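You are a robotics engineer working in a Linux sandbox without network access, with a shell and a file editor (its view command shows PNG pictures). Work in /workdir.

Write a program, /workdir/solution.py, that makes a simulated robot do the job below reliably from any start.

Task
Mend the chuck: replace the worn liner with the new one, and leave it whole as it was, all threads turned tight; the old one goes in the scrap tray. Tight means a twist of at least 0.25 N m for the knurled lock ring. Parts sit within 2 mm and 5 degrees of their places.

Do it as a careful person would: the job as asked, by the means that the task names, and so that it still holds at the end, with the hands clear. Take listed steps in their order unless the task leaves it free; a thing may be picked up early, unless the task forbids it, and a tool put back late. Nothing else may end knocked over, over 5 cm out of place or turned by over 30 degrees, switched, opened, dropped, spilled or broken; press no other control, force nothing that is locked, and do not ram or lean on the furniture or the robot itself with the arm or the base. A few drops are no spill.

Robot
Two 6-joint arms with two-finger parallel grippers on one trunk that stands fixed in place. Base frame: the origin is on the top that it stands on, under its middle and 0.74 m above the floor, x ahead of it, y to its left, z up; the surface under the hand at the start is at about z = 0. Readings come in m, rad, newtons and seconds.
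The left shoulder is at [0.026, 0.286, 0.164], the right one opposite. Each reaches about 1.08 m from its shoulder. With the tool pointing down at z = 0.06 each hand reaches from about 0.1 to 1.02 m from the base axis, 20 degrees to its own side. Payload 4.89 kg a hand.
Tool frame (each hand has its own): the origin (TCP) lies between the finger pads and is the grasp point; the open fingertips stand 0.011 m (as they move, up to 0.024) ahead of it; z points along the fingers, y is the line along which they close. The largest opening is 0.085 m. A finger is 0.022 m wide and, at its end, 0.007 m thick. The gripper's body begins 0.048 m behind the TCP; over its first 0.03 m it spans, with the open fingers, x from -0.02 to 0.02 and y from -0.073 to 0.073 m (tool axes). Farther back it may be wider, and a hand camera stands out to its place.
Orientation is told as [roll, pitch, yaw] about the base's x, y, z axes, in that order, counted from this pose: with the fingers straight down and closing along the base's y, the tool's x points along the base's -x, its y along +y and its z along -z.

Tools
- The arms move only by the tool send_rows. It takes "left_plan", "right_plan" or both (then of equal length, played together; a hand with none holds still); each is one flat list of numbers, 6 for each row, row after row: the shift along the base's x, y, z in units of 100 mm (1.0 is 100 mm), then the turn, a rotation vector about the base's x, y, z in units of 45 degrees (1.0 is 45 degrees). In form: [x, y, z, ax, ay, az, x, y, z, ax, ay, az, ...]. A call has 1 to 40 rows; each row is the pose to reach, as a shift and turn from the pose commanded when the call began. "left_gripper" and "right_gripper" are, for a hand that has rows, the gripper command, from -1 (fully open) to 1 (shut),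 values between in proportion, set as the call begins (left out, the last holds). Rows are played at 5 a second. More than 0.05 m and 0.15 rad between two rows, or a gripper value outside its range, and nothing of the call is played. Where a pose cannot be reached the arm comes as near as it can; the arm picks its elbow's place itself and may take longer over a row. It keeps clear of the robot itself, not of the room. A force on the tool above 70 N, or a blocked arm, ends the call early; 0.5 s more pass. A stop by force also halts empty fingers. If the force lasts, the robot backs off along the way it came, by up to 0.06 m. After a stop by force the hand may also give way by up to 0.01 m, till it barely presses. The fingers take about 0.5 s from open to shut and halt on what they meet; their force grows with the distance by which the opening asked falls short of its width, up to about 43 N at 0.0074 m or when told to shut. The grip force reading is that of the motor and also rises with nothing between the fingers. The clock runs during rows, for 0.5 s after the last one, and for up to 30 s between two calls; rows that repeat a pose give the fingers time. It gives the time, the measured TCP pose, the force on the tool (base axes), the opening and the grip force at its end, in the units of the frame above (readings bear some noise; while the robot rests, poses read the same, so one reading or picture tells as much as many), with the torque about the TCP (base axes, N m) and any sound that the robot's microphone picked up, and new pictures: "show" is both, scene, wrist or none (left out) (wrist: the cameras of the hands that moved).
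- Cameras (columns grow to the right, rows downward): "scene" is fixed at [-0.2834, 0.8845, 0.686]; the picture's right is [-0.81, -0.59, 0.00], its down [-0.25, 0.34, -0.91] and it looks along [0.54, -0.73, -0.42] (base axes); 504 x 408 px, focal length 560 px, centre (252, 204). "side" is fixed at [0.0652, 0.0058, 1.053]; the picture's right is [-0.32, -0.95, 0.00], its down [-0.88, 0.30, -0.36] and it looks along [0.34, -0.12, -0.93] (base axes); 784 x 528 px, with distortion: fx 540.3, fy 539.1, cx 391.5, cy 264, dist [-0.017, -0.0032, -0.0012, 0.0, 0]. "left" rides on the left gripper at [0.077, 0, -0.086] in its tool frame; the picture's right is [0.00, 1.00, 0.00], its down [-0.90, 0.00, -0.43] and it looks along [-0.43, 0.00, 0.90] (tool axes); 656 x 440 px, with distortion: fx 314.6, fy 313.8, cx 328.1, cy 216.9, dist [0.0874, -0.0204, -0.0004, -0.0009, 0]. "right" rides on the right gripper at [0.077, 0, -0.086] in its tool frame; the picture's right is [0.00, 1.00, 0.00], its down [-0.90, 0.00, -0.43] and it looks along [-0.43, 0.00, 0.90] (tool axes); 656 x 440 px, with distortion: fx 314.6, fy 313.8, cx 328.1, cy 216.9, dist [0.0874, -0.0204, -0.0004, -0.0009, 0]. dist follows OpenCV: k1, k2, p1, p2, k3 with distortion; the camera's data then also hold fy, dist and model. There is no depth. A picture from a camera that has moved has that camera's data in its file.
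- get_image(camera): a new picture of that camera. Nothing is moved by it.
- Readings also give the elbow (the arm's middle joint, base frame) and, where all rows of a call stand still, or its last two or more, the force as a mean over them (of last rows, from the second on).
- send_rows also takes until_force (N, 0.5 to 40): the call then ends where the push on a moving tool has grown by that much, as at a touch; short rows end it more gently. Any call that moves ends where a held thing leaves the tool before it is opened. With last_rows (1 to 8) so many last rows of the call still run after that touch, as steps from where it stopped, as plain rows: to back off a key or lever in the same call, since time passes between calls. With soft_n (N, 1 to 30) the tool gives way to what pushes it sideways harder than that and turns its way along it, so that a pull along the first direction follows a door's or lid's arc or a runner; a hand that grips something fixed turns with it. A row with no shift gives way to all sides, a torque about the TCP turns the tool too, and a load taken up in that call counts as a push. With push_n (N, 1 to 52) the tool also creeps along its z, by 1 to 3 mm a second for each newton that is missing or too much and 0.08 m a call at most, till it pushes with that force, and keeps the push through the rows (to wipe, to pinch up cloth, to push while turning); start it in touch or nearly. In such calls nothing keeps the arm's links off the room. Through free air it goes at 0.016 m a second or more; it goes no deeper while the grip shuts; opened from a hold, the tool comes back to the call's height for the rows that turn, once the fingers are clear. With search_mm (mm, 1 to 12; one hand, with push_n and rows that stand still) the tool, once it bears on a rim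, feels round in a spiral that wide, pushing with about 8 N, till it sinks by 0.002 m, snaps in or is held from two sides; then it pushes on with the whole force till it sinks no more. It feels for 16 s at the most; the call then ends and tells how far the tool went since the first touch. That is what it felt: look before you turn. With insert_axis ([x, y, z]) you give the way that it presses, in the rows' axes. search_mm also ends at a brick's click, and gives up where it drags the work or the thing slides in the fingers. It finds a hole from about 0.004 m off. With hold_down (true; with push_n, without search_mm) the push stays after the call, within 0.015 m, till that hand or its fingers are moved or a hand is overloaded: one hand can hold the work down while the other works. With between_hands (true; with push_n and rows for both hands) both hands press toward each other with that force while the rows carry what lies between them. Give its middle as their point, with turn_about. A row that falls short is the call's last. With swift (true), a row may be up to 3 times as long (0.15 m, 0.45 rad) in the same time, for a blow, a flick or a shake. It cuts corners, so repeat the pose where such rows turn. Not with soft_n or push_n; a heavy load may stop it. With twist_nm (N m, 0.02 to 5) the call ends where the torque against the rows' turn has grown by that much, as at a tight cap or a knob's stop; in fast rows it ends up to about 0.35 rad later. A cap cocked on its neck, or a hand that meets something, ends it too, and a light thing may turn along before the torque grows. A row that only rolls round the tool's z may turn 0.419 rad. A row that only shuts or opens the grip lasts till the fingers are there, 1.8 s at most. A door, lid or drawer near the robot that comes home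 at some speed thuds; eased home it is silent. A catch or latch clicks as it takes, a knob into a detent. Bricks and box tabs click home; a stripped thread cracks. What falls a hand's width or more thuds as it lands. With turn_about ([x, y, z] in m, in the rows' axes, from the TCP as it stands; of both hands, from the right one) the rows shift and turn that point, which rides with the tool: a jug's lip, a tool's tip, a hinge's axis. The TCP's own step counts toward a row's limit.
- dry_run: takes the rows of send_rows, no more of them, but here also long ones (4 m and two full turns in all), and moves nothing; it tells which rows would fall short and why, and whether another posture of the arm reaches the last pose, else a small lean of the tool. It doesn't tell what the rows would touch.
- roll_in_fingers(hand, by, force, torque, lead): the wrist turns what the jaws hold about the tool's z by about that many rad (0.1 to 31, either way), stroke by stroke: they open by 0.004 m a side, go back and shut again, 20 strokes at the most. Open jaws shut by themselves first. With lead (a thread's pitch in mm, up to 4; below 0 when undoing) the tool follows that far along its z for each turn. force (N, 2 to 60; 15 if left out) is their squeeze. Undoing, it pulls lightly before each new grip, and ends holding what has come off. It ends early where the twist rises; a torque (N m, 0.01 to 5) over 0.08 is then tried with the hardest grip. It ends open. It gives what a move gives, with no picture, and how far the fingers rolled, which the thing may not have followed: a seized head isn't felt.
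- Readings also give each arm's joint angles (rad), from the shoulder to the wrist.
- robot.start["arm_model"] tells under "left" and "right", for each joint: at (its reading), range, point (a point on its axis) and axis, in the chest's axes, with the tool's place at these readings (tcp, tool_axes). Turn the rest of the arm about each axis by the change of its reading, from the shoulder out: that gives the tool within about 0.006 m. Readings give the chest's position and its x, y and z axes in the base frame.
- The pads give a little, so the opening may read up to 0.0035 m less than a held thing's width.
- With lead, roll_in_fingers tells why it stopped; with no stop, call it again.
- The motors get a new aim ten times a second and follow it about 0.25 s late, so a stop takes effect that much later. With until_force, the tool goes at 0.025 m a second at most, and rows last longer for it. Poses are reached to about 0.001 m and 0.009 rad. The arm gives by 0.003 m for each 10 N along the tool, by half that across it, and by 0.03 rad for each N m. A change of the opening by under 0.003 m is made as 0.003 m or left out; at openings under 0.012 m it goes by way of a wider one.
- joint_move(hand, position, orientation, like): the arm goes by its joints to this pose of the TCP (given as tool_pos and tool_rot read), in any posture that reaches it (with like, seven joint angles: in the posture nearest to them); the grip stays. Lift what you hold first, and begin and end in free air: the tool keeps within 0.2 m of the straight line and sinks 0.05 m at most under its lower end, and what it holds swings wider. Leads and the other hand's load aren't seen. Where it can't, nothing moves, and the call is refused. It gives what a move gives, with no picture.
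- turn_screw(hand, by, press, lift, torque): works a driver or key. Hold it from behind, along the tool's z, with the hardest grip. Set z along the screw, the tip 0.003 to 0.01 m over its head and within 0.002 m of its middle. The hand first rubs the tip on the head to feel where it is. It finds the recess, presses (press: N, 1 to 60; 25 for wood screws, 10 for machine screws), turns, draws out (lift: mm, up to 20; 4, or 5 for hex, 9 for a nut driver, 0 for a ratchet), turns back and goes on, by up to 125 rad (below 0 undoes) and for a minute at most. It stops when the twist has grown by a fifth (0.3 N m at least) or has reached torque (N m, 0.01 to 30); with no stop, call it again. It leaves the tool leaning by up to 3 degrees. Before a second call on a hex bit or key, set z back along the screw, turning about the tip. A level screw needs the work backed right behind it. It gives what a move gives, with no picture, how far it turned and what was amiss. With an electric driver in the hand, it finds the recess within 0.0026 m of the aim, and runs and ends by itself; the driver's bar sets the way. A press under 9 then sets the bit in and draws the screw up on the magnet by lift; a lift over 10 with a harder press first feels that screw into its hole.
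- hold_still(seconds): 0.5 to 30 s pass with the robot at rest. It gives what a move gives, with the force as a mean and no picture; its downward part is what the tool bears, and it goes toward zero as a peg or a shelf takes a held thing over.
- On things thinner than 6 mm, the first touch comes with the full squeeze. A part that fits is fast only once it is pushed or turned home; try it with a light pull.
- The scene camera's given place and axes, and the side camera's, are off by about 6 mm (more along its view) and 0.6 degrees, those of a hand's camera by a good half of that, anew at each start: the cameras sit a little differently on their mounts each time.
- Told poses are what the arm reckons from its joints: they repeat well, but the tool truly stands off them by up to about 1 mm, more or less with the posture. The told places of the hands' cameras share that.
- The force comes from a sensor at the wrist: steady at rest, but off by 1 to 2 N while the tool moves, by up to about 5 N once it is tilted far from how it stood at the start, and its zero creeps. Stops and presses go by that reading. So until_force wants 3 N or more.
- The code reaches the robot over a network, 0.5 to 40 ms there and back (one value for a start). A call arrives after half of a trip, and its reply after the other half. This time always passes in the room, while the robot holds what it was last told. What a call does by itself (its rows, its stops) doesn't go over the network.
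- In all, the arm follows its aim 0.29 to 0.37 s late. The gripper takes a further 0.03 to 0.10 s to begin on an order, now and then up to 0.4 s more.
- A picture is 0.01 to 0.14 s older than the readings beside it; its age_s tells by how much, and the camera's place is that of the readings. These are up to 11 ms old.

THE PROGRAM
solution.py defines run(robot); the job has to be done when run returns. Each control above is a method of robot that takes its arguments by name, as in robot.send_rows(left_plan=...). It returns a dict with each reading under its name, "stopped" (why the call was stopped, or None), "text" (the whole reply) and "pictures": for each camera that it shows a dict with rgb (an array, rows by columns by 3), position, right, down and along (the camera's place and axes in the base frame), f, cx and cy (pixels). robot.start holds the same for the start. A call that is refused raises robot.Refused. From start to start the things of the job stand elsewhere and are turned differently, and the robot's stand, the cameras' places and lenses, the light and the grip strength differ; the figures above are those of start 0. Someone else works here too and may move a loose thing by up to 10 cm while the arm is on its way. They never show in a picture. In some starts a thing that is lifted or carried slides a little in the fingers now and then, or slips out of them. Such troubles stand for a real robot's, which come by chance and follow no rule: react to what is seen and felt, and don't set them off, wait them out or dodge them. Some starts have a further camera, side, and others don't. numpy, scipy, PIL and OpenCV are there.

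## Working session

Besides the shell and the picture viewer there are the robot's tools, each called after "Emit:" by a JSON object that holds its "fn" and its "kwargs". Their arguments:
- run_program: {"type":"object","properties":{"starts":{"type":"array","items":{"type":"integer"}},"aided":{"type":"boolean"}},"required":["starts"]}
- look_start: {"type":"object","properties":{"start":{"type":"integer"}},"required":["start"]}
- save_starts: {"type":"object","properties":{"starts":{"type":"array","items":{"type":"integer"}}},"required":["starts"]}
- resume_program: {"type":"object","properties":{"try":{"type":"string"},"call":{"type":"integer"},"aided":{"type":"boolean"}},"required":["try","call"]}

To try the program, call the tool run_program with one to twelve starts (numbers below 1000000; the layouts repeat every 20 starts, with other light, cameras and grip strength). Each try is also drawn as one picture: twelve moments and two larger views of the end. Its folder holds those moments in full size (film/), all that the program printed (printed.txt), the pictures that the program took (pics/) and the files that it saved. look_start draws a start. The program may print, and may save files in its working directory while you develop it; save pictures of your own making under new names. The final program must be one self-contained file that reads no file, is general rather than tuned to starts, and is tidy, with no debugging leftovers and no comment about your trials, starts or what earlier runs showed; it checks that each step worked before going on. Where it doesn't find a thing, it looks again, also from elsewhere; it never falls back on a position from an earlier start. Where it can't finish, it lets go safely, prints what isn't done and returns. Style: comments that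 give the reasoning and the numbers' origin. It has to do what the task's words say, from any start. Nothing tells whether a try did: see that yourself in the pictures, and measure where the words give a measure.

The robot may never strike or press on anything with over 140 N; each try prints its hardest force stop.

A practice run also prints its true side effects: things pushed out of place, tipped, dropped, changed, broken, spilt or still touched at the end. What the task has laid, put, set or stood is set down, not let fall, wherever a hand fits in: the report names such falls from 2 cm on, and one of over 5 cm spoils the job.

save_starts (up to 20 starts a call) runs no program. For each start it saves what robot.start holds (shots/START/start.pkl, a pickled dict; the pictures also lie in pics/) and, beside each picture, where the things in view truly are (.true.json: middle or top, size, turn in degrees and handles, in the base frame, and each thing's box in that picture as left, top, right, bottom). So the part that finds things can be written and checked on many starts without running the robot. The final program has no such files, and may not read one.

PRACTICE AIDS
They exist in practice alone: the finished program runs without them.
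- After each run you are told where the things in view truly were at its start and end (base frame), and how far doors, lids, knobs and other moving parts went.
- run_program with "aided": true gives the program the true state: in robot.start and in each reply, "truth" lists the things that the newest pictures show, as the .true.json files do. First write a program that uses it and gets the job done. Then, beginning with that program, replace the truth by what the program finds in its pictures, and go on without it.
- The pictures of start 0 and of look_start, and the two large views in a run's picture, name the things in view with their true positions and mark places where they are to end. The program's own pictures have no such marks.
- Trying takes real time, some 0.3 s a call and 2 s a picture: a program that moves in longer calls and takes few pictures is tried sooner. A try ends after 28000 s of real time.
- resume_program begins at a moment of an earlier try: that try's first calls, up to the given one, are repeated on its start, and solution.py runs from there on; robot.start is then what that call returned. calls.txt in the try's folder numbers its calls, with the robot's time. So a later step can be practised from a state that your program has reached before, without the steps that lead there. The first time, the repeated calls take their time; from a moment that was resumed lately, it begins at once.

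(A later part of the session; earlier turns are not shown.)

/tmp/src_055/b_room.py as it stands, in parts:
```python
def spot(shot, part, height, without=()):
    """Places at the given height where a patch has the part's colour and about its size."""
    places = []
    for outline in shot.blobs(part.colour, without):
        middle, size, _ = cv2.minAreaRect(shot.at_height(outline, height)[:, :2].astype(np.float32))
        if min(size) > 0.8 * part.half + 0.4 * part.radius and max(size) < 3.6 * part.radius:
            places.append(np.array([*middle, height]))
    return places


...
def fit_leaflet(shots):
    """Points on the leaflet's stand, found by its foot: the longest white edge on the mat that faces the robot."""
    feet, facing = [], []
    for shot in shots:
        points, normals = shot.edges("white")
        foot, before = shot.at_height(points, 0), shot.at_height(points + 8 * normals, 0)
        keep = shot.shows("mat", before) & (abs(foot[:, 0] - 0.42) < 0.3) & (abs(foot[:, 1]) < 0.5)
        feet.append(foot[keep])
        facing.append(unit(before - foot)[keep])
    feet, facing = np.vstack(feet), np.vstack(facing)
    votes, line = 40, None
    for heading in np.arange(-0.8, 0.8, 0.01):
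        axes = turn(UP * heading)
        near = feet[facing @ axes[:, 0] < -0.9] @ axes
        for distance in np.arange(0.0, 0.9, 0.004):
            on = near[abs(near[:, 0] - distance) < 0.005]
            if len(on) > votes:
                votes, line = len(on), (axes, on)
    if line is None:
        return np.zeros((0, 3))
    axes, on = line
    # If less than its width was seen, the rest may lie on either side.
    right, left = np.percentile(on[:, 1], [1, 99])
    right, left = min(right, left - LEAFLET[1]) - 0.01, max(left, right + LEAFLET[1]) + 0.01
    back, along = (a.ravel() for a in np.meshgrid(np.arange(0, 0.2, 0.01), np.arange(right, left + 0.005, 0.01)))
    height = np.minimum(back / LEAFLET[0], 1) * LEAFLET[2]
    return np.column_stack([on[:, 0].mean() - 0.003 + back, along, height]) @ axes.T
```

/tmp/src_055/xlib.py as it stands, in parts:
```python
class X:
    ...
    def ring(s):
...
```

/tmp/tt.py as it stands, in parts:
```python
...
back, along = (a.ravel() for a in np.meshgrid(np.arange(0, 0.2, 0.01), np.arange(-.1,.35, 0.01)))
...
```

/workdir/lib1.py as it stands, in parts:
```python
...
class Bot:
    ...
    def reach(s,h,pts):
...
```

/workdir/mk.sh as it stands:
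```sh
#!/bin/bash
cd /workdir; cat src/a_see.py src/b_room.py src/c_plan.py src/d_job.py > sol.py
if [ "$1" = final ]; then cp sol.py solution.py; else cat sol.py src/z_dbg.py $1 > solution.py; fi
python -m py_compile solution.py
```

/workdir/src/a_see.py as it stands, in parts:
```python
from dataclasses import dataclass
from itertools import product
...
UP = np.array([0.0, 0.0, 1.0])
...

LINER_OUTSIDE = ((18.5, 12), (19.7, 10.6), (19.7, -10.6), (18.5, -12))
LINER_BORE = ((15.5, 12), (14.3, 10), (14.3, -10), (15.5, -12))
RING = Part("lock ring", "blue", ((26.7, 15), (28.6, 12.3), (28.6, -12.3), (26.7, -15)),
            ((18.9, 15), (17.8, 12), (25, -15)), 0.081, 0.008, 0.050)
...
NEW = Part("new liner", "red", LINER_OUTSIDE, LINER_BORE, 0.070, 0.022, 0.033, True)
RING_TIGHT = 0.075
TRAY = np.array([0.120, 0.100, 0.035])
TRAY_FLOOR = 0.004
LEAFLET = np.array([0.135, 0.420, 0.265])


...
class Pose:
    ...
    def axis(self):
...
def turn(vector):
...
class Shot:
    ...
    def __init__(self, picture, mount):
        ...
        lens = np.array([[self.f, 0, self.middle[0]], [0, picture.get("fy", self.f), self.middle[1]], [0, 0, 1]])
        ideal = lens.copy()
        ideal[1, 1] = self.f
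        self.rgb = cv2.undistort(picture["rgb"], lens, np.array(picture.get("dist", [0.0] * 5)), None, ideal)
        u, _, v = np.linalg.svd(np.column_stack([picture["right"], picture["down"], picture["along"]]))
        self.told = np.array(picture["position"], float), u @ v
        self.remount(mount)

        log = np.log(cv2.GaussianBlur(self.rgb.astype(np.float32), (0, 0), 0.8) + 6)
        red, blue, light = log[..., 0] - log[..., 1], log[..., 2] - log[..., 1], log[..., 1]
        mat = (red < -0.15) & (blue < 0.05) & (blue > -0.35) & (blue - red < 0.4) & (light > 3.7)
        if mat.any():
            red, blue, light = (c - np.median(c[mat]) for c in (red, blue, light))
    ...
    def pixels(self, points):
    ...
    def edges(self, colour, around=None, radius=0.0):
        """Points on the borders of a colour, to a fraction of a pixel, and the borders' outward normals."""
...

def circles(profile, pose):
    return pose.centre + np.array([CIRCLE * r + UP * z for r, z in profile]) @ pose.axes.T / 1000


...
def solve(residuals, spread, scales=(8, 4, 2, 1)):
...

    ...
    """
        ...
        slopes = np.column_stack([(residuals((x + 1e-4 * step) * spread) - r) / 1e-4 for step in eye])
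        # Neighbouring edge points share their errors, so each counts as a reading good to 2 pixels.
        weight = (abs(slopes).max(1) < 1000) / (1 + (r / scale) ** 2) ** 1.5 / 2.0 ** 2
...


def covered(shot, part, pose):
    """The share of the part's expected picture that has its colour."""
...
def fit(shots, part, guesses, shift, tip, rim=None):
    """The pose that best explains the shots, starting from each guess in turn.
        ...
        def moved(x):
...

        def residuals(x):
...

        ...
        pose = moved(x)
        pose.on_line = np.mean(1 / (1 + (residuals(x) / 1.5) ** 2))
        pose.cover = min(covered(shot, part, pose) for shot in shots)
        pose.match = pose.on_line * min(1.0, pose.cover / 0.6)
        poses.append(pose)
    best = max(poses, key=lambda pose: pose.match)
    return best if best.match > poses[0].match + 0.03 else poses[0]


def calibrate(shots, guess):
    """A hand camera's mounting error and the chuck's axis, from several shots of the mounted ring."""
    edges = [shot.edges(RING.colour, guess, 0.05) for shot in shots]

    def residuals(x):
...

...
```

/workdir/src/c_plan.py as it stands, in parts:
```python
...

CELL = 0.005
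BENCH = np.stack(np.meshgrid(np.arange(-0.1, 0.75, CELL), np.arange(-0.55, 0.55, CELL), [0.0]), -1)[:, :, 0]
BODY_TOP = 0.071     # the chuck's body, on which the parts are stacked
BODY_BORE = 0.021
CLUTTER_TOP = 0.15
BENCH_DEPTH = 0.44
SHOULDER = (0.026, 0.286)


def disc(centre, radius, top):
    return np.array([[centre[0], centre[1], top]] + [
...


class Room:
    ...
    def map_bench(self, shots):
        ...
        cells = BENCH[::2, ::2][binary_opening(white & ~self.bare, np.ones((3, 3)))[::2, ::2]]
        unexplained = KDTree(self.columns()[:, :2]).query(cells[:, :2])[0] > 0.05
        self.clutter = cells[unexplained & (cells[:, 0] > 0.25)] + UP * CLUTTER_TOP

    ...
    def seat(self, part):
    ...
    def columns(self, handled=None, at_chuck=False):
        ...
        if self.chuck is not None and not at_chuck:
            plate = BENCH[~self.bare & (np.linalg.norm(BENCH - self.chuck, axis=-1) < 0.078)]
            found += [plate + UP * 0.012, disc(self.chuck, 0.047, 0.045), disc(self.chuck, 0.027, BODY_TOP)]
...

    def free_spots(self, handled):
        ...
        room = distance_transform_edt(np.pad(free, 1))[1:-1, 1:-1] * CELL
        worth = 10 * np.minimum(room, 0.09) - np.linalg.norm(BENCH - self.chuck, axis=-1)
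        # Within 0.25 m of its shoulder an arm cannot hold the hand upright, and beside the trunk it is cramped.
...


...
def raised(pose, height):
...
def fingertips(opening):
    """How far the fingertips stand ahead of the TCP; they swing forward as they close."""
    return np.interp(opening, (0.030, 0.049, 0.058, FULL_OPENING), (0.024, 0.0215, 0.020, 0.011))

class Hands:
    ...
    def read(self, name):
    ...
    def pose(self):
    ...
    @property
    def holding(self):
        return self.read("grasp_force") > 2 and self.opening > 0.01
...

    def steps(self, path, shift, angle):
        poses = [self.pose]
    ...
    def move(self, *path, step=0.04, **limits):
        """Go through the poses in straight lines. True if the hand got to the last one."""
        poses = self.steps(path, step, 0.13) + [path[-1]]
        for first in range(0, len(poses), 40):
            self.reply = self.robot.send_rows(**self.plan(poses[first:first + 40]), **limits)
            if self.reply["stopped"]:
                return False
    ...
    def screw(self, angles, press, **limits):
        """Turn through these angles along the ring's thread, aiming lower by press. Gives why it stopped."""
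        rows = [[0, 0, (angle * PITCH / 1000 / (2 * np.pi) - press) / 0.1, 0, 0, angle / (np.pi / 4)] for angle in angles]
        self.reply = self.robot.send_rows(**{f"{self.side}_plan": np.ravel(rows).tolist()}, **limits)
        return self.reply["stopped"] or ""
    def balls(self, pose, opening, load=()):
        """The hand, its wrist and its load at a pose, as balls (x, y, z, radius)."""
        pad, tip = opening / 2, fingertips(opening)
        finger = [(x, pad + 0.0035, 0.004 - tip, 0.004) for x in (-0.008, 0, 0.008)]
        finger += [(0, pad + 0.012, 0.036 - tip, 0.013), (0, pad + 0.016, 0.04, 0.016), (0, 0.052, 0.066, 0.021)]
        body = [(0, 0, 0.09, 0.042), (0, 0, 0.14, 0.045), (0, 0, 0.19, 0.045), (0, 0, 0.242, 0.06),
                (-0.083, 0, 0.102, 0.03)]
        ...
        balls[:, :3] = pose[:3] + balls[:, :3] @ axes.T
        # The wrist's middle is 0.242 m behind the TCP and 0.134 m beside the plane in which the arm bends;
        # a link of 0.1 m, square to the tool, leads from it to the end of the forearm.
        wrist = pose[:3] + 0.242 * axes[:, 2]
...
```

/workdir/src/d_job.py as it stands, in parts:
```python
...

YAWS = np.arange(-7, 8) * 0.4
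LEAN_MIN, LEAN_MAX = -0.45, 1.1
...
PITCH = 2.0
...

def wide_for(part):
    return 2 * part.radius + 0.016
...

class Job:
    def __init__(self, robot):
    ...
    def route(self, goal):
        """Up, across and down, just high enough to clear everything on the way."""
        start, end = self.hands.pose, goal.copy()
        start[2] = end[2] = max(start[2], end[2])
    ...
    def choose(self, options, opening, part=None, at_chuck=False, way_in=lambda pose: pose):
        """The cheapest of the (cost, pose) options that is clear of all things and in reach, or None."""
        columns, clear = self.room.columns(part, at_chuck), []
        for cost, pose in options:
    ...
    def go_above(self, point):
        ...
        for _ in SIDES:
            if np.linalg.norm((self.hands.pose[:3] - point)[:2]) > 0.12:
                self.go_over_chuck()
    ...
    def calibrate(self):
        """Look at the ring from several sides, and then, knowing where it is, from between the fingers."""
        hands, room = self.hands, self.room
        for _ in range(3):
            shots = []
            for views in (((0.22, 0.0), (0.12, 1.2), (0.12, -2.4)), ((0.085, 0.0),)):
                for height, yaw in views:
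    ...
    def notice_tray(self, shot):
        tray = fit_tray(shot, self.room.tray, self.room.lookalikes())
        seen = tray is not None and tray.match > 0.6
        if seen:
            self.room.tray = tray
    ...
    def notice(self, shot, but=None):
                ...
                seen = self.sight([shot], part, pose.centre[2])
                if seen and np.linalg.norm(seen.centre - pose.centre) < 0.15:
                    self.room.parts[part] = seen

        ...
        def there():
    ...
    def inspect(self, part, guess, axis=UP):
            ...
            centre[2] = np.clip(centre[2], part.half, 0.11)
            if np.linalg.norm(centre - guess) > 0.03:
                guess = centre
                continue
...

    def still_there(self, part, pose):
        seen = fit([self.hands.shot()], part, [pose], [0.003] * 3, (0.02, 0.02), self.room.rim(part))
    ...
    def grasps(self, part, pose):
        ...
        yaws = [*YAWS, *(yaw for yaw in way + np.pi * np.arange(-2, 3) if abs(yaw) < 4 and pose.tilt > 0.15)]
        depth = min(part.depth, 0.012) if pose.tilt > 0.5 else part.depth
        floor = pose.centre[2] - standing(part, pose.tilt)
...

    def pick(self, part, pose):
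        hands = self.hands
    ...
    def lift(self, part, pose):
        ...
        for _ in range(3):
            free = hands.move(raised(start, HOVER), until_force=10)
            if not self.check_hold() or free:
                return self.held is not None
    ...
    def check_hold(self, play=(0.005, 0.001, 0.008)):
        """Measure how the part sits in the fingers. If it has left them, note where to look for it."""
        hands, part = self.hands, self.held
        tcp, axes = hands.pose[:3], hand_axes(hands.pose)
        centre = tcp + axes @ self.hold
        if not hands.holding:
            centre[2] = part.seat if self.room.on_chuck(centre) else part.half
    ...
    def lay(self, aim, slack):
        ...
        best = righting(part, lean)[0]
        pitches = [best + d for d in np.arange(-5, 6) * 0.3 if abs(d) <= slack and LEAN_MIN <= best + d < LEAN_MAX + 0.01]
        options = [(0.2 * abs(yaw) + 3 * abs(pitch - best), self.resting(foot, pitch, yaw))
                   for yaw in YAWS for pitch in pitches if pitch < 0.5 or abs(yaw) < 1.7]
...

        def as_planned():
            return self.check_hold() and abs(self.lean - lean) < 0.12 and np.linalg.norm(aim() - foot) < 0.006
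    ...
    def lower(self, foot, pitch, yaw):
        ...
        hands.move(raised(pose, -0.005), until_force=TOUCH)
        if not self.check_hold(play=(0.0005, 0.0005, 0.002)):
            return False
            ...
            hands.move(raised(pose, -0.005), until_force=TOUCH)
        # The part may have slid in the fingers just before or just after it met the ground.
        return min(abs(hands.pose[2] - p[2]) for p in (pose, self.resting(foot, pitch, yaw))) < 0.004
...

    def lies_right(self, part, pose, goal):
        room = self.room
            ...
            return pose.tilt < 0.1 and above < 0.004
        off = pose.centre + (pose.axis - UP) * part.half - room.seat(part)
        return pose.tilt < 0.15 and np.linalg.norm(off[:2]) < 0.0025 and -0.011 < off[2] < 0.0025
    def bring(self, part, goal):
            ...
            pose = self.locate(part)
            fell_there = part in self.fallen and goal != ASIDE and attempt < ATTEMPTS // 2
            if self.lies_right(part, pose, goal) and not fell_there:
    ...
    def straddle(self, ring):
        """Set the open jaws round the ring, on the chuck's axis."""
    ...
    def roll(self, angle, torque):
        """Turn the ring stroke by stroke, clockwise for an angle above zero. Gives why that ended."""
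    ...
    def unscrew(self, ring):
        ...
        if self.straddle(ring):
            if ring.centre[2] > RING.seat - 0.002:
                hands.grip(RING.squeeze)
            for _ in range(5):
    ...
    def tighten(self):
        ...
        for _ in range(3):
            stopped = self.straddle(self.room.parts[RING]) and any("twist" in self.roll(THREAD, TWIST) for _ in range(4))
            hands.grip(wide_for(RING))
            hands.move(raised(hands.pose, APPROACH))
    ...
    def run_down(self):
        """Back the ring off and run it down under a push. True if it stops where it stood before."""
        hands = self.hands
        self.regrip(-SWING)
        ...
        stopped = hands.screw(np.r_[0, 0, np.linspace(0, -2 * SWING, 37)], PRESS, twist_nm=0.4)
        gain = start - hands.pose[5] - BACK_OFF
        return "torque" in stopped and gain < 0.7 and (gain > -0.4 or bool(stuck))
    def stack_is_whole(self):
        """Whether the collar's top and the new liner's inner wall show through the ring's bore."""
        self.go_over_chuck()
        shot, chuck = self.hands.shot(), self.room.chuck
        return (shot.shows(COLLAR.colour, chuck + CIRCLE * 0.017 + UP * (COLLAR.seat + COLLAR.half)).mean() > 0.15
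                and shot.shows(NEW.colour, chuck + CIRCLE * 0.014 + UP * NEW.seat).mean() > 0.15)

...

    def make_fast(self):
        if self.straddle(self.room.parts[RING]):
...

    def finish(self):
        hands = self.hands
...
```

```bash
cd /workdir; cat > /tmp/ed.py <<'E'
out={}
def edit(path, pairs):
    s=out.get(path) or open(path).read()
    for a,b in pairs:
        assert s.count(a)==1,(path,a,s.count(a))
        s=s.replace(a,b)
    out[path]=s
def before(line, comment):
    return (line, comment+'\n'+line)
def after(line, comment):
    return (line+'\n', line+'\n'+comment+'\n')

edit('src/a_see.py',[
before('from dataclasses import dataclass','''"""Mend the chuck: take off lock ring and collar, scrap the worn liner, fit the new one, screw the ring tight.

The leaflet beside the chuck gives the order: liner, collar, lock ring, all from above and none of them keyed.

Everything is found with the hand cameras, the only ones that come close enough for the millimetre of play that
the parts have. Each part has a colour of its own and a known shape, so its pose comes from fitting that shape's
outline to the colour's edges. Each camera's mounting error is first measured on the mounted lock ring.

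One loop moves every part: look where it lies; stop if it belongs there; else take it and set it down there.
That loop checks each step, and it also recovers a part that was moved, slid in the fingers, fell or turned over.

Units are m, rad and N unless said otherwise. "The data sheet" is the description of the robot.
"""'''),
before('LINER_OUTSIDE = (','''# Shapes, sizes and seats are the things' own, measured on pictures of them. Each depth brings as much of the pads
# onto the part as it can with the fingertips still above the chuck. Each squeeze lies 5 to 7 mm under the part's
# width: that is most of the jaws' force on metal, while the rubber gives way at some 6 N and springs back.'''),
('''RING_TIGHT = 0.075
TRAY = np.array([0.120, 0.100, 0.035])
TRAY_FLOOR = 0.004
LEAFLET = np.array([0.135, 0.420, 0.265])
''','''PITCH = 2.0          # mm a turn: the lock ring's thread
RING_TIGHT = 0.075   # height of the ring's middle when screwed down, three turns under its seat
BODY_TOP = 0.071     # height of the chuck's body, on which the parts are stacked,
BODY_BORE = 0.021    # and the radius of its bore
TRAY = np.array([0.120, 0.100, 0.035])      # length, width and height
TRAY_FLOOR = 0.004
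LEAFLET = np.array([0.135, 0.420, 0.265])   # how far its stand slopes back, its width and its height
'''),
before('        log = np.log(cv2.GaussianBlur','''        # Colours are the logarithms of red and of blue over green, which shading hardly changes. They are counted
        # from the green mat's, which takes out the camera's cast and exposure. Each threshold lies between
        # the colours of the two materials that it has to tell apart.'''),
after('def circles(profile, pose):','    """One ring of points for each (radius, height) of a profile."""'),
after('        # Neighbouring edge points share their errors, so each counts as a reading good to 2 pixels.',
      '        # A huge slope is a point that jumps from one line of the model to another; it is left out.'),
('''        pose.on_line = np.mean(1 / (1 + (residuals(x) / 1.5) ** 2))
        pose.cover = min(covered(shot, part, pose) for shot in shots)
        pose.match = pose.on_line * min(1.0, pose.cover / 0.6)
        poses.append(pose)
    best = max(poses, key=lambda pose: pose.match)
''','''        # The match is about the share of edge points within 1.5 pixels of the model. Fingers and shadows
        # may hide two fifths of the colour; beyond that the model lies on something else.
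        on_line = np.mean(1 / (1 + (residuals(x) / 1.5) ** 2))
        pose.match = on_line * min(1.0, min(covered(shot, part, pose) for shot in shots) / 0.6)
        poses.append(pose)
    # The first guess is the likeliest, so another has to be clearly better.
    best = max(poses, key=lambda pose: pose.match)
'''),
('''    """A hand camera's mounting error and the chuck's axis, from several shots of the mounted ring."""
''','''    """From several shots of the mounted ring: the camera's mounting error, the ring's middle, and how well they fit.

    The mount's spread, 3 mm and 0.3 degrees, is the data sheet's.
    """
'''),
])
edit('src/b_room.py',[
before('        if min(size) > 0.8 * part.half','        # Wide bounds, as the part may lie on its side, be partly hidden, or stand higher than is assumed.'),
('    votes, line = 40, None\n','    votes, line = 40, None   # fewer points than that in a row may be the edge of a label or a bottle\n'),
])
edit('src/c_plan.py',[
('CELL = 0.005\n','CELL = 0.005           # a map of the bench, as far as the hands work on it\n'),
('''BODY_TOP = 0.071     # the chuck's body, on which the parts are stacked
BODY_BORE = 0.021
CLUTTER_TOP = 0.15
BENCH_DEPTH = 0.44
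SHOULDER = (0.026, 0.286)
''','''BENCH_DEPTH = 0.44     # the chuck is bolted down 0.46 m in front of the rail at the bench's far edge
CLUTTER_TOP = 0.15     # a little over a bottle's height
SHOULDER = (0.026, 0.286)   # the left one, from the data sheet
'''),
after('def disc(centre, radius, top):','    """Columns that stand for an upright cylinder."""'),
before('        unexplained = KDTree','        # White near a known thing is its print or its glare, and white close to the robot is its own arm.'),
before('            plate = BENCH[','            # Its plate is whatever hides the mat round it. The wider disc covers the knob, wherever that points.'),
before('        worth = 10 * np.minimum(room, 0.09)','        # The open jaws need 0.05 m all round, and from 0.09 m on the whole hand may turn and lean freely.'),
('''    """How far the fingertips stand ahead of the TCP; they swing forward as they close."""''',
 '''    """How far the fingertips stand ahead of the TCP: in closing they swing from 0.011 m to 0.024 m (data sheet)."""'''),
after('    def holding(self):','        """Empty jaws get to the opening asked and exert no force, since they are never told to shut."""'),
after('    def steps(self, path, shift, angle):','        """The path cut into steps of at most that shift and that angle."""'),
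('''        """Go through the poses in straight lines. True if the hand got to the last one."""
''','''        """Go through the poses in straight lines. True if the hand got to the last one.

        The data sheet allows 0.05 m and 0.15 rad a row and 40 rows a call. The last row is repeated, as the arm lags.
        """
'''),
('''        rows = [[0, 0, (angle * PITCH / 1000 / (2 * np.pi) - press) / 0.1, 0, 0, angle / (np.pi / 4)] for angle in angles]
''','''        lead = PITCH / 1000 / (2 * np.pi)
        rows = [[0, 0, (angle * lead - press) / 0.1, 0, 0, angle / (np.pi / 4)] for angle in angles]
'''),
('''        """The hand, its wrist and its load at a pose, as balls (x, y, z, radius)."""
''','''        """The hand, its wrist and its load at a pose, as balls (x, y, z, radius).

        They enclose the fingers, the gripper's body and the camera as the data sheet gives them.
        """
'''),
('''        # The wrist's middle is 0.242 m behind the TCP and 0.134 m beside the plane in which the arm bends;
        # a link of 0.1 m, square to the tool, leads from it to the end of the forearm.''',
'''        # By the arm's model the wrist's middle is 0.242 m behind the TCP and 0.134 m beside the plane in which
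        # the arm bends; a link of 0.1 m, square to the tool, leads from it to the end of the forearm.'''),
])
s=open('src/d_job.py').read()
old=s[s.index('YAWS = np.arange'):s.index('def wide_for')]
new='''YAWS = np.arange(-7, 8) * 0.4            # nearly the whole range of the last joint
LEANS = (0.0, 0.3, -0.3, 0.45, -0.45)    # the hand's pitch when it takes a part
LEAN_MIN, LEAN_MAX = -0.45, 1.1          # beyond these the camera, or the gripper's body, nears the bench
LOOK_DISTANCE = 0.11   # from here a pixel is about 0.7 mm, and a part that is 0.1 m off is still in view
APPROACH = 0.045       # the fingertips, 0.024 m ahead at the most, are then clear of any part
HOVER = 0.03           # a liner is 0.013 m deep in the bore, and the ring reaches 0.02 m down over the collar
TOUCH = 4              # the data sheet wants 3 N or more for a touch

# Overviews as (the left hand's place, its pitch). The camera looks 25 degrees past the fingers and sees
# about a metre across from this height, so that these cover the bench as far as it is in reach.
SURVEY = (((0.30, 0.25, 0.40), 0.3), ((0.40, 0.0, 0.40), 0.3), ((0.22, 0.1, 0.38), 0.44))
FARTHER = (((0.30, -0.05, 0.40), 0.0), ((0.50, -0.05, 0.40), 0.3), ((0.50, 0.25, 0.40), 0.3),
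           ((0.42, 0.45, 0.40), 0.44))

# How a part may lie: upright, upside down, leaning on something, or on its side.
ORIENTATIONS = [turn(UP * way) @ turn([0, tilt, 0])
                for tilt, ways in ((0, 1), (np.pi, 1), (0.6, 4), (np.pi / 2, 8))
                for way in np.arange(ways) * 2 * np.pi / ways]
# Grasps for tight places as (shallower, off centre); the pads are 0.022 m wide and still hold then.
MAKESHIFTS = ((0, 0), (0.003, 0), (0.006, 0), (0.003, 0.006), (0.003, -0.006))
# Where to aim in turn if a part does not go on: the tool may stand 1 mm off its told pose.
NUDGES = np.array([[0, 0, 0], [0, 0, 0], [1, 0, 0], [-1, 0, 0], [0, 1, 0], [0, -1, 0]]) * 0.001
ATTEMPTS = 14          # turning a part over and placing it takes four rounds; this leaves room for more mishaps

TWIST = 0.45           # N m: the 0.25 asked for, with room for the sensor's error and the thread's friction
LAST_TWIST = 0.75      # N m: three times what is asked, and harmless to a metal thread of this size
THREAD = 26            # the thread's three turns, and one to spare
SWING = 2.7            # how far the last joint is wound to either side; its range ends at 3.05
BACK_OFF = 3.0         # half a turn frees a ring that has bound
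PRESS = 0.005          # the arm gives by 0.003 m for each 10 N, so that aiming this much lower pushes with 17 N
FIRM = 0.049           # 0.0074 m or more under the ring's width gives the hardest grip

ASIDE, IN_TRAY, ON_CHUCK = "aside", "in the scrap tray", "on the chuck"


'''
out['src/d_job.py']=s.replace(old,new)
edit('src/d_job.py',[
after('def wide_for(part):','''    """The opening that leaves 8 mm on either side, well over what a part's pose may be off."""'''),
after('class Job:','    """Wherever there is a choice of poses, each has a cost: least for an upright hand that is not turned."""\n'),
('''        """Up, across and down, just high enough to clear everything on the way."""
''','''        """Up, across and down, with a pause at the top so that the lagging arm does not cut that corner.

        It goes 0.015 m over all that is known, and no higher, as a part that slips out rolls the farther the
        deeper it falls. And it keeps 0.05 m over the mat, which clears any loose thing that has been moved.
        """
'''),
('''        """The cheapest of the (cost, pose) options that is clear of all things and in reach, or None."""
''','''        """The cheapest of the (cost, pose) options that is clear of all things, or None.

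        The arm has to be able to get there by way_in, and to rise from there again.
        """
'''),
before('            if np.linalg.norm((self.hands.pose[:3] - point)[:2]) > 0.12:','            # Long ways lead over the chuck, in the middle of the bench, and so stay clear of the trunk.'),
('''        """Look at the ring from several sides, and then, knowing where it is, from between the fingers."""
''','''        """Look at the ring from several sides, and then, knowing where it is, from between the fingers.

        The mounting error turns with the hand and the ring does not, which tells the two apart.
        """
'''),
('tray.match > 0.6\n','tray.match > 0.6   # more than two of its sides\n'),
('pose.centre) < 0.15:\n','pose.centre) < 0.15:   # it is moved by 0.1 m at most\n'),
('(centre - guess) > 0.03:\n','(centre - guess) > 0.03:   # too far to the side for a good fit: go there and look again\n'),
after('    def still_there(self, part, pose):','''        """Whether the part is within half of the jaws' clearance of that pose; one on its side may rock by more."""'''),
before('        depth = min(part.depth, 0.012)','        # A part that has to be turned over is taken deeper in the jaws, where it does not swing out.'),
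after('    def pick(self, part, pose):','        """Take the part, with a look before and after going down, since it may be moved meanwhile."""'),
('raised(start, HOVER), until_force=10)\n','raised(start, HOVER), until_force=10)   # many times any part\'s weight\n'),
('''        """Measure how the part sits in the fingers. If it has left them, note where to look for it."""
''','''        """Measure how the part sits in the fingers. If it has left them, note where to look for it.

        The jaws centre it along their closing line; play says how far it may have gone along each hand axis.
        """
'''),
('''        pitches = [best + d for d in np.arange(-5, 6) * 0.3 if abs(d) <= slack and LEAN_MIN <= best + d < LEAN_MAX + 0.01]
''','''        pitches = [best + off for off in np.arange(-5, 6) * 0.3
                   if abs(off) <= slack and LEAN_MIN <= best + off < LEAN_MAX + 0.01]
        # A steeply pitched hand that is also turned far round brings the wrist up against the robot's own body.
'''),
after('        def as_planned():','            """Whether the part is still held as it was, and its goal is still where it was."""'),
before('        if not self.check_hold(play=(0.0005, 0.0005, 0.002)):','        # A touch tips a part but does not shift it across the pads, so the fit is held to that.'),
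after('        # The part may have slid in the fingers just before or just after it met the ground.','        # One that is caught on a rim stands about twice this much too high, or more.'),
after('    def lies_right(self, part, pose, goal):','        """Whether a part at that pose is at its goal. The bounds are a few times what a fit may be off."""'),
before('        off = pose.centre + (pose.axis - UP) * part.half - room.seat(part)','        # What is seen best is its top face. That may lie under the seat, as the ring goes down its thread.'),
before('            fell_there = part in self.fallen','            # A part that has fallen into its place is still taken up and set down properly, if it can be.'),
('RING.seat - 0.002:\n','RING.seat - 0.002:   # it may merely lie on the thread\n'),
('''            stopped = self.straddle(self.room.parts[RING]) and any("twist" in self.roll(THREAD, TWIST) for _ in range(4))
''','''            stopped = (self.straddle(self.room.parts[RING])
                       and any("twist" in self.roll(THREAD, TWIST) for _ in range(4)))
'''),
('''        """Back the ring off and run it down under a push. True if it stops where it stood before."""
''','''        """Back the ring off and run it down in one stroke under a push. True if it stops where it stood before.

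        A ring that is turned with no push can bind short of its seat, and then feels just as tight.
        One that will not back off at all is as tight as the fingers can make it.
        """
'''),
before('        gain = start - hands.pose[5] - BACK_OFF','        # The data sheet has such a stop come up to 0.35 rad late, and the pads slip by about as much.'),
('''        """Whether the collar's top and the new liner's inner wall show through the ring's bore."""
''','''        """Whether the collar's top and the new liner's inner wall show through the ring's bore.

        The camera looks in aslant, so it sees only the far part of each.
        """
'''),
after('    def make_fast(self):','        """Get the ring right onto its seat, pull it up hard, and see that it takes the twist without going on."""'),
after('    def finish(self):','        """Set down whatever is still held, and take the hand out of the way."""'),
])
for p,s in out.items(): open(p,'w').write(s)
E
python /tmp/ed.py && ./mk.sh final && awk 'length>120{print FILENAME": "FNR": "length}' solution.py; wc solution.py; OMP_NUM_THREADS=1 python /tmp/tt.py; grep -n -i -E "start [0-9]|trial|truth|debug" solution.py
```

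```text
 1304  8424 66008 solution.py
[0.3089437  0.11646367 0.04180984 0.         0.45       2.4       ] 0.6364700794219971
lock ring clear 0.014984890299104228 0.0162351131439209
collar clear 0.019000000000000003 0.015819787979125977
new liner clear 0.018763157894736843 0.015359640121459961
```

```bash
cd /workdir; ./mk.sh
```

```text
(no output)
```

Emit:
{"fn": "run_program", "kwargs": {"starts": [60,61,62,63,64,65,66,67,68,69,70,71]}}

```text
start 60: the program ran to its end; ended at 664 s after 313 calls; force stops 0; side effects: none; picture: runs/072_start60/film.png
truly, at the start (base frame, m): new liner middle [0.352, 0.097, 0.012], turned -57.0 degrees; brass collar middle [0.36, -0.05, 0.079], turned -90.0 degrees; knurled lock ring middle [0.36, -0.05, 0.075], turned -90.0 degrees; worn liner middle [0.36, -0.05, 0.07], turned -90.0 degrees; scrap tray top [0.263, -0.264, 0.004], turned -73.0 degrees; leaflet middle [0.586, 0.064, 0.133], turned -90.0 degrees; lotion bottle middle [0.67, -0.52, 0.072], turned -110.0 degrees; lotion bottle middle [0.71, -0.595, 0.072], turned -96.0 degrees; lotion bottle middle [0.64, -0.65, 0.072], turned -82.0 degrees
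truly, at the end (base frame, m): new liner middle [0.36, -0.05, 0.07], turned -57.0 degrees; brass collar middle [0.36, -0.05, 0.078], turned -93.0 degrees; knurled lock ring middle [0.36, -0.05, 0.074], turned 73.0 degrees; worn liner middle [0.262, -0.264, 0.016], turned -90.0 degrees; scrap tray top [0.263, -0.264, 0.004], turned -73.0 degrees; lotion bottle middle [0.67, -0.52, 0.072], turned -110.0 degrees; lotion bottle middle [0.64, -0.65, 0.072], turned -82.0 degrees
Done: the new liner is in, the lock ring is tight and the worn liner lies in the scrap tray.
calls 313 shots 79 real 1068

start 61: the program ran to its end; ended at 670 s after 312 calls; force stops 0; side effects: none; picture: runs/072_start61/film.png
truly, at the start (base frame, m): new liner middle [0.188, 0.116, 0.012], turned -166.0 degrees; brass collar middle [0.36, 0.1, 0.079], turned -90.0 degrees; knurled lock ring middle [0.36, 0.1, 0.075], turned -90.0 degrees; worn liner middle [0.36, 0.1, 0.07], turned -90.0 degrees; scrap tray top [0.233, -0.003, 0.004], turned -80.0 degrees; leaflet middle [0.602, 0.156, 0.133], turned -109.0 degrees; scrap tray middle [0.233, -0.003, 0.018], turned -80.0 degrees
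truly, at the end (base frame, m): new liner middle [0.36, 0.1, 0.07], turned -166.0 degrees; brass collar middle [0.361, 0.1, 0.078], turned -136.0 degrees; knurled lock ring middle [0.36, 0.1, 0.075], turned 81.0 degrees; worn liner middle [0.231, -0.002, 0.016], turned -90.0 degrees; scrap tray top [0.233, -0.003, 0.004], turned -80.0 degrees; lotion bottle middle [0.64, -0.5, 0.072], turned -82.0 degrees; lotion bottle middle [0.67, -0.37, 0.072], turned -110.0 degrees
Done: the new liner is in, the lock ring is tight and the worn liner lies in the scrap tray.
calls 312 shots 81 real 1134

start 62: the program ran to its end; ended at 708 s after 321 calls; force stops 0; side effects: none; picture: runs/072_start62/film.png
truly, at the start (base frame, m): new liner middle [0.242, 0.117, 0.012], turned -34.0 degrees; brass collar middle [0.31, -0.05, 0.079], turned -90.0 degrees; knurled lock ring middle [0.31, -0.05, 0.075], turned -90.0 degrees; worn liner middle [0.31, -0.05, 0.07], turned -90.0 degrees; scrap tray top [0.294, -0.225, 0.004], turned -61.0 degrees; lotion bottle middle [0.62, -0.52, 0.072], turned -110.0 degrees; leaflet middle [0.593, -0.103, 0.133], turned -105.0 degrees; lotion bottle middle [0.66, -0.595, 0.072], turned -96.0 degrees; lotion bottle middle [0.59, -0.65, 0.072], turned -82.0 degrees; scrap tray middle [0.294, -0.225, 0.018], turned -61.0 degrees
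truly, at the end (base frame, m): new liner middle [0.31, -0.05, 0.069], turned -34.0 degrees; brass collar middle [0.31, -0.05, 0.078], turned -91.0 degrees; knurled lock ring middle [0.31, -0.05, 0.074], turned 80.0 degrees; worn liner middle [0.292, -0.223, 0.016], turned -90.0 degrees; scrap tray top [0.294, -0.225, 0.004], turned -61.0 degrees; lotion bottle middle [0.62, -0.52, 0.072], turned -110.0 degrees; lotion bottle middle [0.59, -0.65, 0.072], turned -82.0 degrees; lotion bottle middle [0.66, -0.595, 0.072], turned -96.0 degrees
Done: the new liner is in, the lock ring is tight and the worn liner lies in the scrap tray.
calls 321 shots 81 real 1116

start 63: the program ran to its end; ended at 679 s after 317 calls; force stops 0; side effects: none; picture: runs/072_start63/film.png
truly, at the start (base frame, m): new liner middle [0.461, 0.1, 0.012], turned -45.0 degrees; brass collar middle [0.36, 0.1, 0.079], turned -90.0 degrees; knurled lock ring middle [0.36, 0.1, 0.075], turned -90.0 degrees; worn liner middle [0.36, 0.1, 0.07], turned -90.0 degrees; scrap tray top [0.342, -0.07, 0.004], turned -115.0 degrees; leaflet middle [0.635, 0.134, 0.133], turned -88.0 degrees; scrap tray middle [0.342, -0.07, 0.018], turned -115.0 degrees; lotion bottle middle [0.67, -0.37, 0.072], turned -110.0 degrees
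truly, at the end (base frame, m): new liner middle [0.36, 0.1, 0.069], turned -45.0 degrees; brass collar middle [0.36, 0.1, 0.078], turned -90.0 degrees; knurled lock ring middle [0.36, 0.1, 0.074], turned 80.0 degrees; worn liner middle [0.342, -0.069, 0.016], turned -90.0 degrees; scrap tray top [0.343, -0.07, 0.004], turned -115.0 degrees; lotion bottle middle [0.64, -0.5, 0.072], turned -82.0 degrees; lotion bottle middle [0.67, -0.37, 0.072], turned -110.0 degrees
Done: the new liner is in, the lock ring is tight and the worn liner lies in the scrap tray.
calls 317 shots 81 real 1129

start 64: the program ran to its end; ended at 717 s after 380 calls; force stops 0; side effects: none; picture: runs/072_start64/film.png
truly, at the start (base frame, m): new liner middle [0.207, 0.248, 0.012], turned -124.0 degrees; brass collar middle [0.36, 0.1, 0.079], turned -90.0 degrees; knurled lock ring middle [0.36, 0.1, 0.075], turned -90.0 degrees; worn liner middle [0.36, 0.1, 0.07], turned -90.0 degrees; scrap tray top [0.314, -0.072, 0.004], turned -101.0 degrees; leaflet middle [0.616, 0.148, 0.133], turned -108.0 degrees; scrap tray middle [0.314, -0.072, 0.018], turned -101.0 degrees; lotion bottle middle [0.67, -0.37, 0.072], turned -110.0 degrees; lotion bottle middle [0.71, -0.445, 0.072], turned -96.0 degrees
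truly, at the end (base frame, m): new liner middle [0.36, 0.1, 0.069], turned -125.0 degrees; brass collar middle [0.36, 0.1, 0.078], turned -91.0 degrees; knurled lock ring middle [0.36, 0.1, 0.074], turned 79.0 degrees; worn liner middle [0.314, -0.069, 0.016], turned -90.0 degrees; scrap tray top [0.314, -0.072, 0.004], turned -101.0 degrees; lotion bottle middle [0.64, -0.5, 0.072], turned -82.0 degrees; lotion bottle middle [0.67, -0.37, 0.072], turned -110.0 degrees
Done: the new liner is in, the lock ring is tight and the worn liner lies in the scrap tray.
calls 380 shots 94 real 1152

start 65: the program ran to its end; ended at 763 s after 391 calls; force stops 0; side effects: none; picture: runs/072_start65/film.png
truly, at the start (base frame, m): new liner middle [-0.004, 0.194, 0.012], turned 65.0 degrees; brass collar middle [0.21, 0.0, 0.079], turned -90.0 degrees; knurled lock ring middle [0.21, 0.0, 0.075], turned -90.0 degrees; worn liner middle [0.21, 0.0, 0.07], turned -90.0 degrees; scrap tray top [0.193, -0.197, 0.004], turned -61.0 degrees; lotion bottle middle [0.52, -0.47, 0.072], turned -110.0 degrees; lotion bottle middle [0.56, -0.545, 0.072], turned -96.0 degrees; leaflet middle [0.451, 0.051, 0.133], turned -96.0 degrees; lotion bottle middle [0.49, -0.6, 0.072], turned -82.0 degrees
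truly, at the end (base frame, m): new liner middle [0.21, 0.0, 0.07], turned 152.0 degrees; brass collar middle [0.21, 0.0, 0.078], turned -91.0 degrees; knurled lock ring middle [0.21, 0.0, 0.075], turned 91.0 degrees; worn liner middle [0.191, -0.197, 0.016], turned -89.0 degrees; scrap tray top [0.193, -0.197, 0.004], turned -61.0 degrees; lotion bottle middle [0.52, -0.47, 0.072], turned -110.0 degrees; lotion bottle middle [0.49, -0.6, 0.072], turned -82.0 degrees; lotion bottle middle [0.56, -0.545, 0.072], turned -96.0 degrees
Done: the new liner is in, the lock ring is tight and the worn liner lies in the scrap tray.
calls 391 shots 91 real 1168

start 66: the program ran to its end; ended at 671 s after 328 calls; force stops 0; side effects: none; picture: runs/072_start66/film.png
truly, at the start (base frame, m): new liner middle [0.399, 0.313, 0.012], turned -147.0 degrees; brass collar middle [0.36, 0.1, 0.079], turned -90.0 degrees; knurled lock ring middle [0.36, 0.1, 0.075], turned -90.0 degrees; worn liner middle [0.36, 0.1, 0.07], turned -90.0 degrees; scrap tray top [0.235, 0.092, 0.004], turned -83.0 degrees; leaflet middle [0.576, 0.032, 0.133], turned -87.0 degrees; scrap tray middle [0.235, 0.092, 0.018], turned -83.0 degrees
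truly, at the end (base frame, m): new liner middle [0.36, 0.1, 0.07], turned -147.0 degrees; brass collar middle [0.36, 0.1, 0.078], turned -91.0 degrees; knurled lock ring middle [0.36, 0.1, 0.075], turned 90.0 degrees; worn liner middle [0.234, 0.092, 0.016], turned -90.0 degrees; scrap tray top [0.235, 0.092, 0.004], turned -83.0 degrees; lotion bottle middle [0.64, -0.5, 0.072], turned -82.0 degrees; lotion bottle middle [0.67, -0.37, 0.072], turned -110.0 degrees
Done: the new liner is in, the lock ring is tight and the worn liner lies in the scrap tray.
calls 328 shots 83 real 1156

start 67: the program ran to its end; ended at 697 s after 319 calls; force stops 0; side effects: none; picture: runs/072_start67/film.png
truly, at the start (base frame, m): new liner middle [0.061, 0.149, 0.012], turned -114.0 degrees; brass collar middle [0.26, 0.1, 0.079], turned -90.0 degrees; knurled lock ring middle [0.26, 0.1, 0.075], turned -90.0 degrees; worn liner middle [0.26, 0.1, 0.07], turned -90.0 degrees; scrap tray top [0.165, -0.064, 0.004], turned -67.0 degrees; leaflet middle [0.57, 0.065, 0.133], turned -90.0 degrees; lotion bottle middle [0.57, -0.37, 0.072], turned -110.0 degrees
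truly, at the end (base frame, m): new liner middle [0.26, 0.1, 0.07], turned -114.0 degrees; brass collar middle [0.26, 0.1, 0.078], turned -90.0 degrees; knurled lock ring middle [0.26, 0.1, 0.075], turned 82.0 degrees; worn liner middle [0.164, -0.064, 0.016], turned -90.0 degrees; scrap tray top [0.165, -0.064, 0.004], turned -67.0 degrees; lotion bottle middle [0.54, -0.5, 0.072], turned -82.0 degrees; lotion bottle middle [0.57, -0.37, 0.072], turned -110.0 degrees; lotion bottle middle [0.61, -0.445, 0.072], turned -96.0 degrees
Done: the new liner is in, the lock ring is tight and the worn liner lies in the scrap tray.
calls 319 shots 83 real 1199

start 68: the program ran to its end; ended at 738 s after 351 calls; force stops 0; side effects: none; picture: runs/072_start68/film.png
truly, at the start (base frame, m): new liner middle [0.228, 0.148, 0.012], turned 76.0 degrees; brass collar middle [0.31, 0.05, 0.079], turned -90.0 degrees; knurled lock ring middle [0.31, 0.05, 0.075], turned -90.0 degrees; worn liner middle [0.31, 0.05, 0.07], turned -90.0 degrees; scrap tray top [0.368, -0.158, 0.004], turned -111.0 degrees; leaflet middle [0.604, -0.043, 0.133], turned -91.0 degrees; lotion bottle middle [0.62, -0.42, 0.072], turned -110.0 degrees; lotion bottle middle [0.66, -0.495, 0.072], turned -96.0 degrees; scrap tray middle [0.368, -0.158, 0.018], turned -111.0 degrees; lotion bottle middle [0.59, -0.55, 0.072], turned -82.0 degrees
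truly, at the end (base frame, m): new liner middle [0.31, 0.05, 0.07], turned 78.0 degrees; brass collar middle [0.31, 0.05, 0.078], turned -91.0 degrees; knurled lock ring middle [0.31, 0.05, 0.074], turned 80.0 degrees; worn liner middle [0.366, -0.157, 0.016], turned -90.0 degrees; scrap tray top [0.368, -0.158, 0.004], turned -111.0 degrees; lotion bottle middle [0.59, -0.55, 0.072], turned -82.0 degrees; lotion bottle middle [0.62, -0.42, 0.072], turned -110.0 degrees; lotion bottle middle [0.66, -0.495, 0.072], turned -96.0 degrees
Done: the new liner is in, the lock ring is tight and the worn liner lies in the scrap tray.
calls 351 shots 89 real 1146

start 69: the program ran to its end; ended at 713 s after 325 calls; force stops 0; side effects: none; picture: runs/072_start69/film.png
truly, at the start (base frame, m): new liner middle [0.251, 0.179, 0.012], turned -165.0 degrees; brass collar middle [0.36, 0.1, 0.079], turned -90.0 degrees; knurled lock ring middle [0.36, 0.1, 0.075], turned -90.0 degrees; worn liner middle [0.36, 0.1, 0.07], turned -90.0 degrees; scrap tray top [0.423, -0.126, 0.004], turned -81.0 degrees; leaflet middle [0.558, 0.17, 0.133], turned -89.0 degrees; scrap tray middle [0.423, -0.126, 0.018], turned -81.0 degrees; lotion bottle middle [0.67, -0.37, 0.072], turned -110.0 degrees
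truly, at the end (base frame, m): new liner middle [0.36, 0.1, 0.069], turned -166.0 degrees; brass collar middle [0.36, 0.1, 0.078], turned -89.0 degrees; knurled lock ring middle [0.36, 0.1, 0.074], turned 82.0 degrees; worn liner middle [0.42, -0.122, 0.016], turned -90.0 degrees; scrap tray top [0.423, -0.126, 0.004], turned -81.0 degrees; lotion bottle middle [0.64, -0.5, 0.072], turned -82.0 degrees; lotion bottle middle [0.67, -0.37, 0.072], turned -110.0 degrees
Done: the new liner is in, the lock ring is tight and the worn liner lies in the scrap tray.
calls 325 shots 83 real 1090

start 70: the program ran to its end; ended at 667 s after 340 calls; force stops 0; side effects: none; picture: runs/072_start70/film.png
truly, at the start (base frame, m): new liner middle [0.168, -0.015, 0.012], turned -168.0 degrees; brass collar middle [0.31, 0.1, 0.079], turned -90.0 degrees; knurled lock ring middle [0.31, 0.1, 0.075], turned -90.0 degrees; worn liner middle [0.31, 0.1, 0.07], turned -90.0 degrees; scrap tray top [0.273, -0.07, 0.004], turned -74.0 degrees; leaflet middle [0.537, 0.029, 0.133], turned -77.0 degrees; lotion bottle middle [0.62, -0.37, 0.072], turned -110.0 degrees; lotion bottle middle [0.66, -0.445, 0.072], turned -96.0 degrees; lotion bottle middle [0.59, -0.5, 0.072], turned -82.0 degrees; scrap tray middle [0.273, -0.07, 0.018], turned -74.0 degrees
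truly, at the end (base frame, m): new liner middle [0.31, 0.1, 0.07], turned -169.0 degrees; brass collar middle [0.31, 0.1, 0.078], turned -90.0 degrees; knurled lock ring middle [0.31, 0.1, 0.075], turned 169.0 degrees; worn liner middle [0.272, -0.066, 0.016], turned -90.0 degrees; scrap tray top [0.273, -0.07, 0.004], turned -74.0 degrees; lotion bottle middle [0.59, -0.5, 0.072], turned -82.0 degrees; lotion bottle middle [0.62, -0.37, 0.072], turned -110.0 degrees; lotion bottle middle [0.66, -0.445, 0.072], turned -96.0 degrees
Done: the new liner is in, the lock ring is tight and the worn liner lies in the scrap tray.
calls 340 shots 88 real 1093

start 71: the program ran to its end; ended at 694 s after 375 calls; force stops 1, the hardest at 70 N; side effects: none; picture: runs/072_start71/film.png
truly, at the start (base frame, m): new liner middle [0.177, 0.261, 0.012], turned -139.0 degrees; brass collar middle [0.21, 0.1, 0.079], turned -90.0 degrees; knurled lock ring middle [0.21, 0.1, 0.075], turned -90.0 degrees; worn liner middle [0.21, 0.1, 0.07], turned -90.0 degrees; scrap tray top [0.131, -0.096, 0.004], turned -101.0 degrees; leaflet middle [0.4, -0.012, 0.133], turned -94.0 degrees; scrap tray middle [0.131, -0.096, 0.018], turned -101.0 degrees
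truly, at the end (base frame, m): new liner middle [0.21, 0.1, 0.069], turned -119.0 degrees; brass collar middle [0.21, 0.1, 0.078], turned -90.0 degrees; knurled lock ring middle [0.21, 0.1, 0.074], turned 80.0 degrees; worn liner middle [0.131, -0.095, 0.016], turned -90.0 degrees; scrap tray top [0.131, -0.096, 0.004], turned -101.0 degrees; lotion bottle middle [0.49, -0.5, 0.072], turned -82.0 degrees; lotion bottle middle [0.56, -0.445, 0.072], turned -96.0 degrees; lotion bottle middle [0.52, -0.37, 0.072], turned -110.0 degrees
Done: the new liner is in, the lock ring is tight and the worn liner lies in the scrap tray.
calls 375 shots 89 real 1153
```

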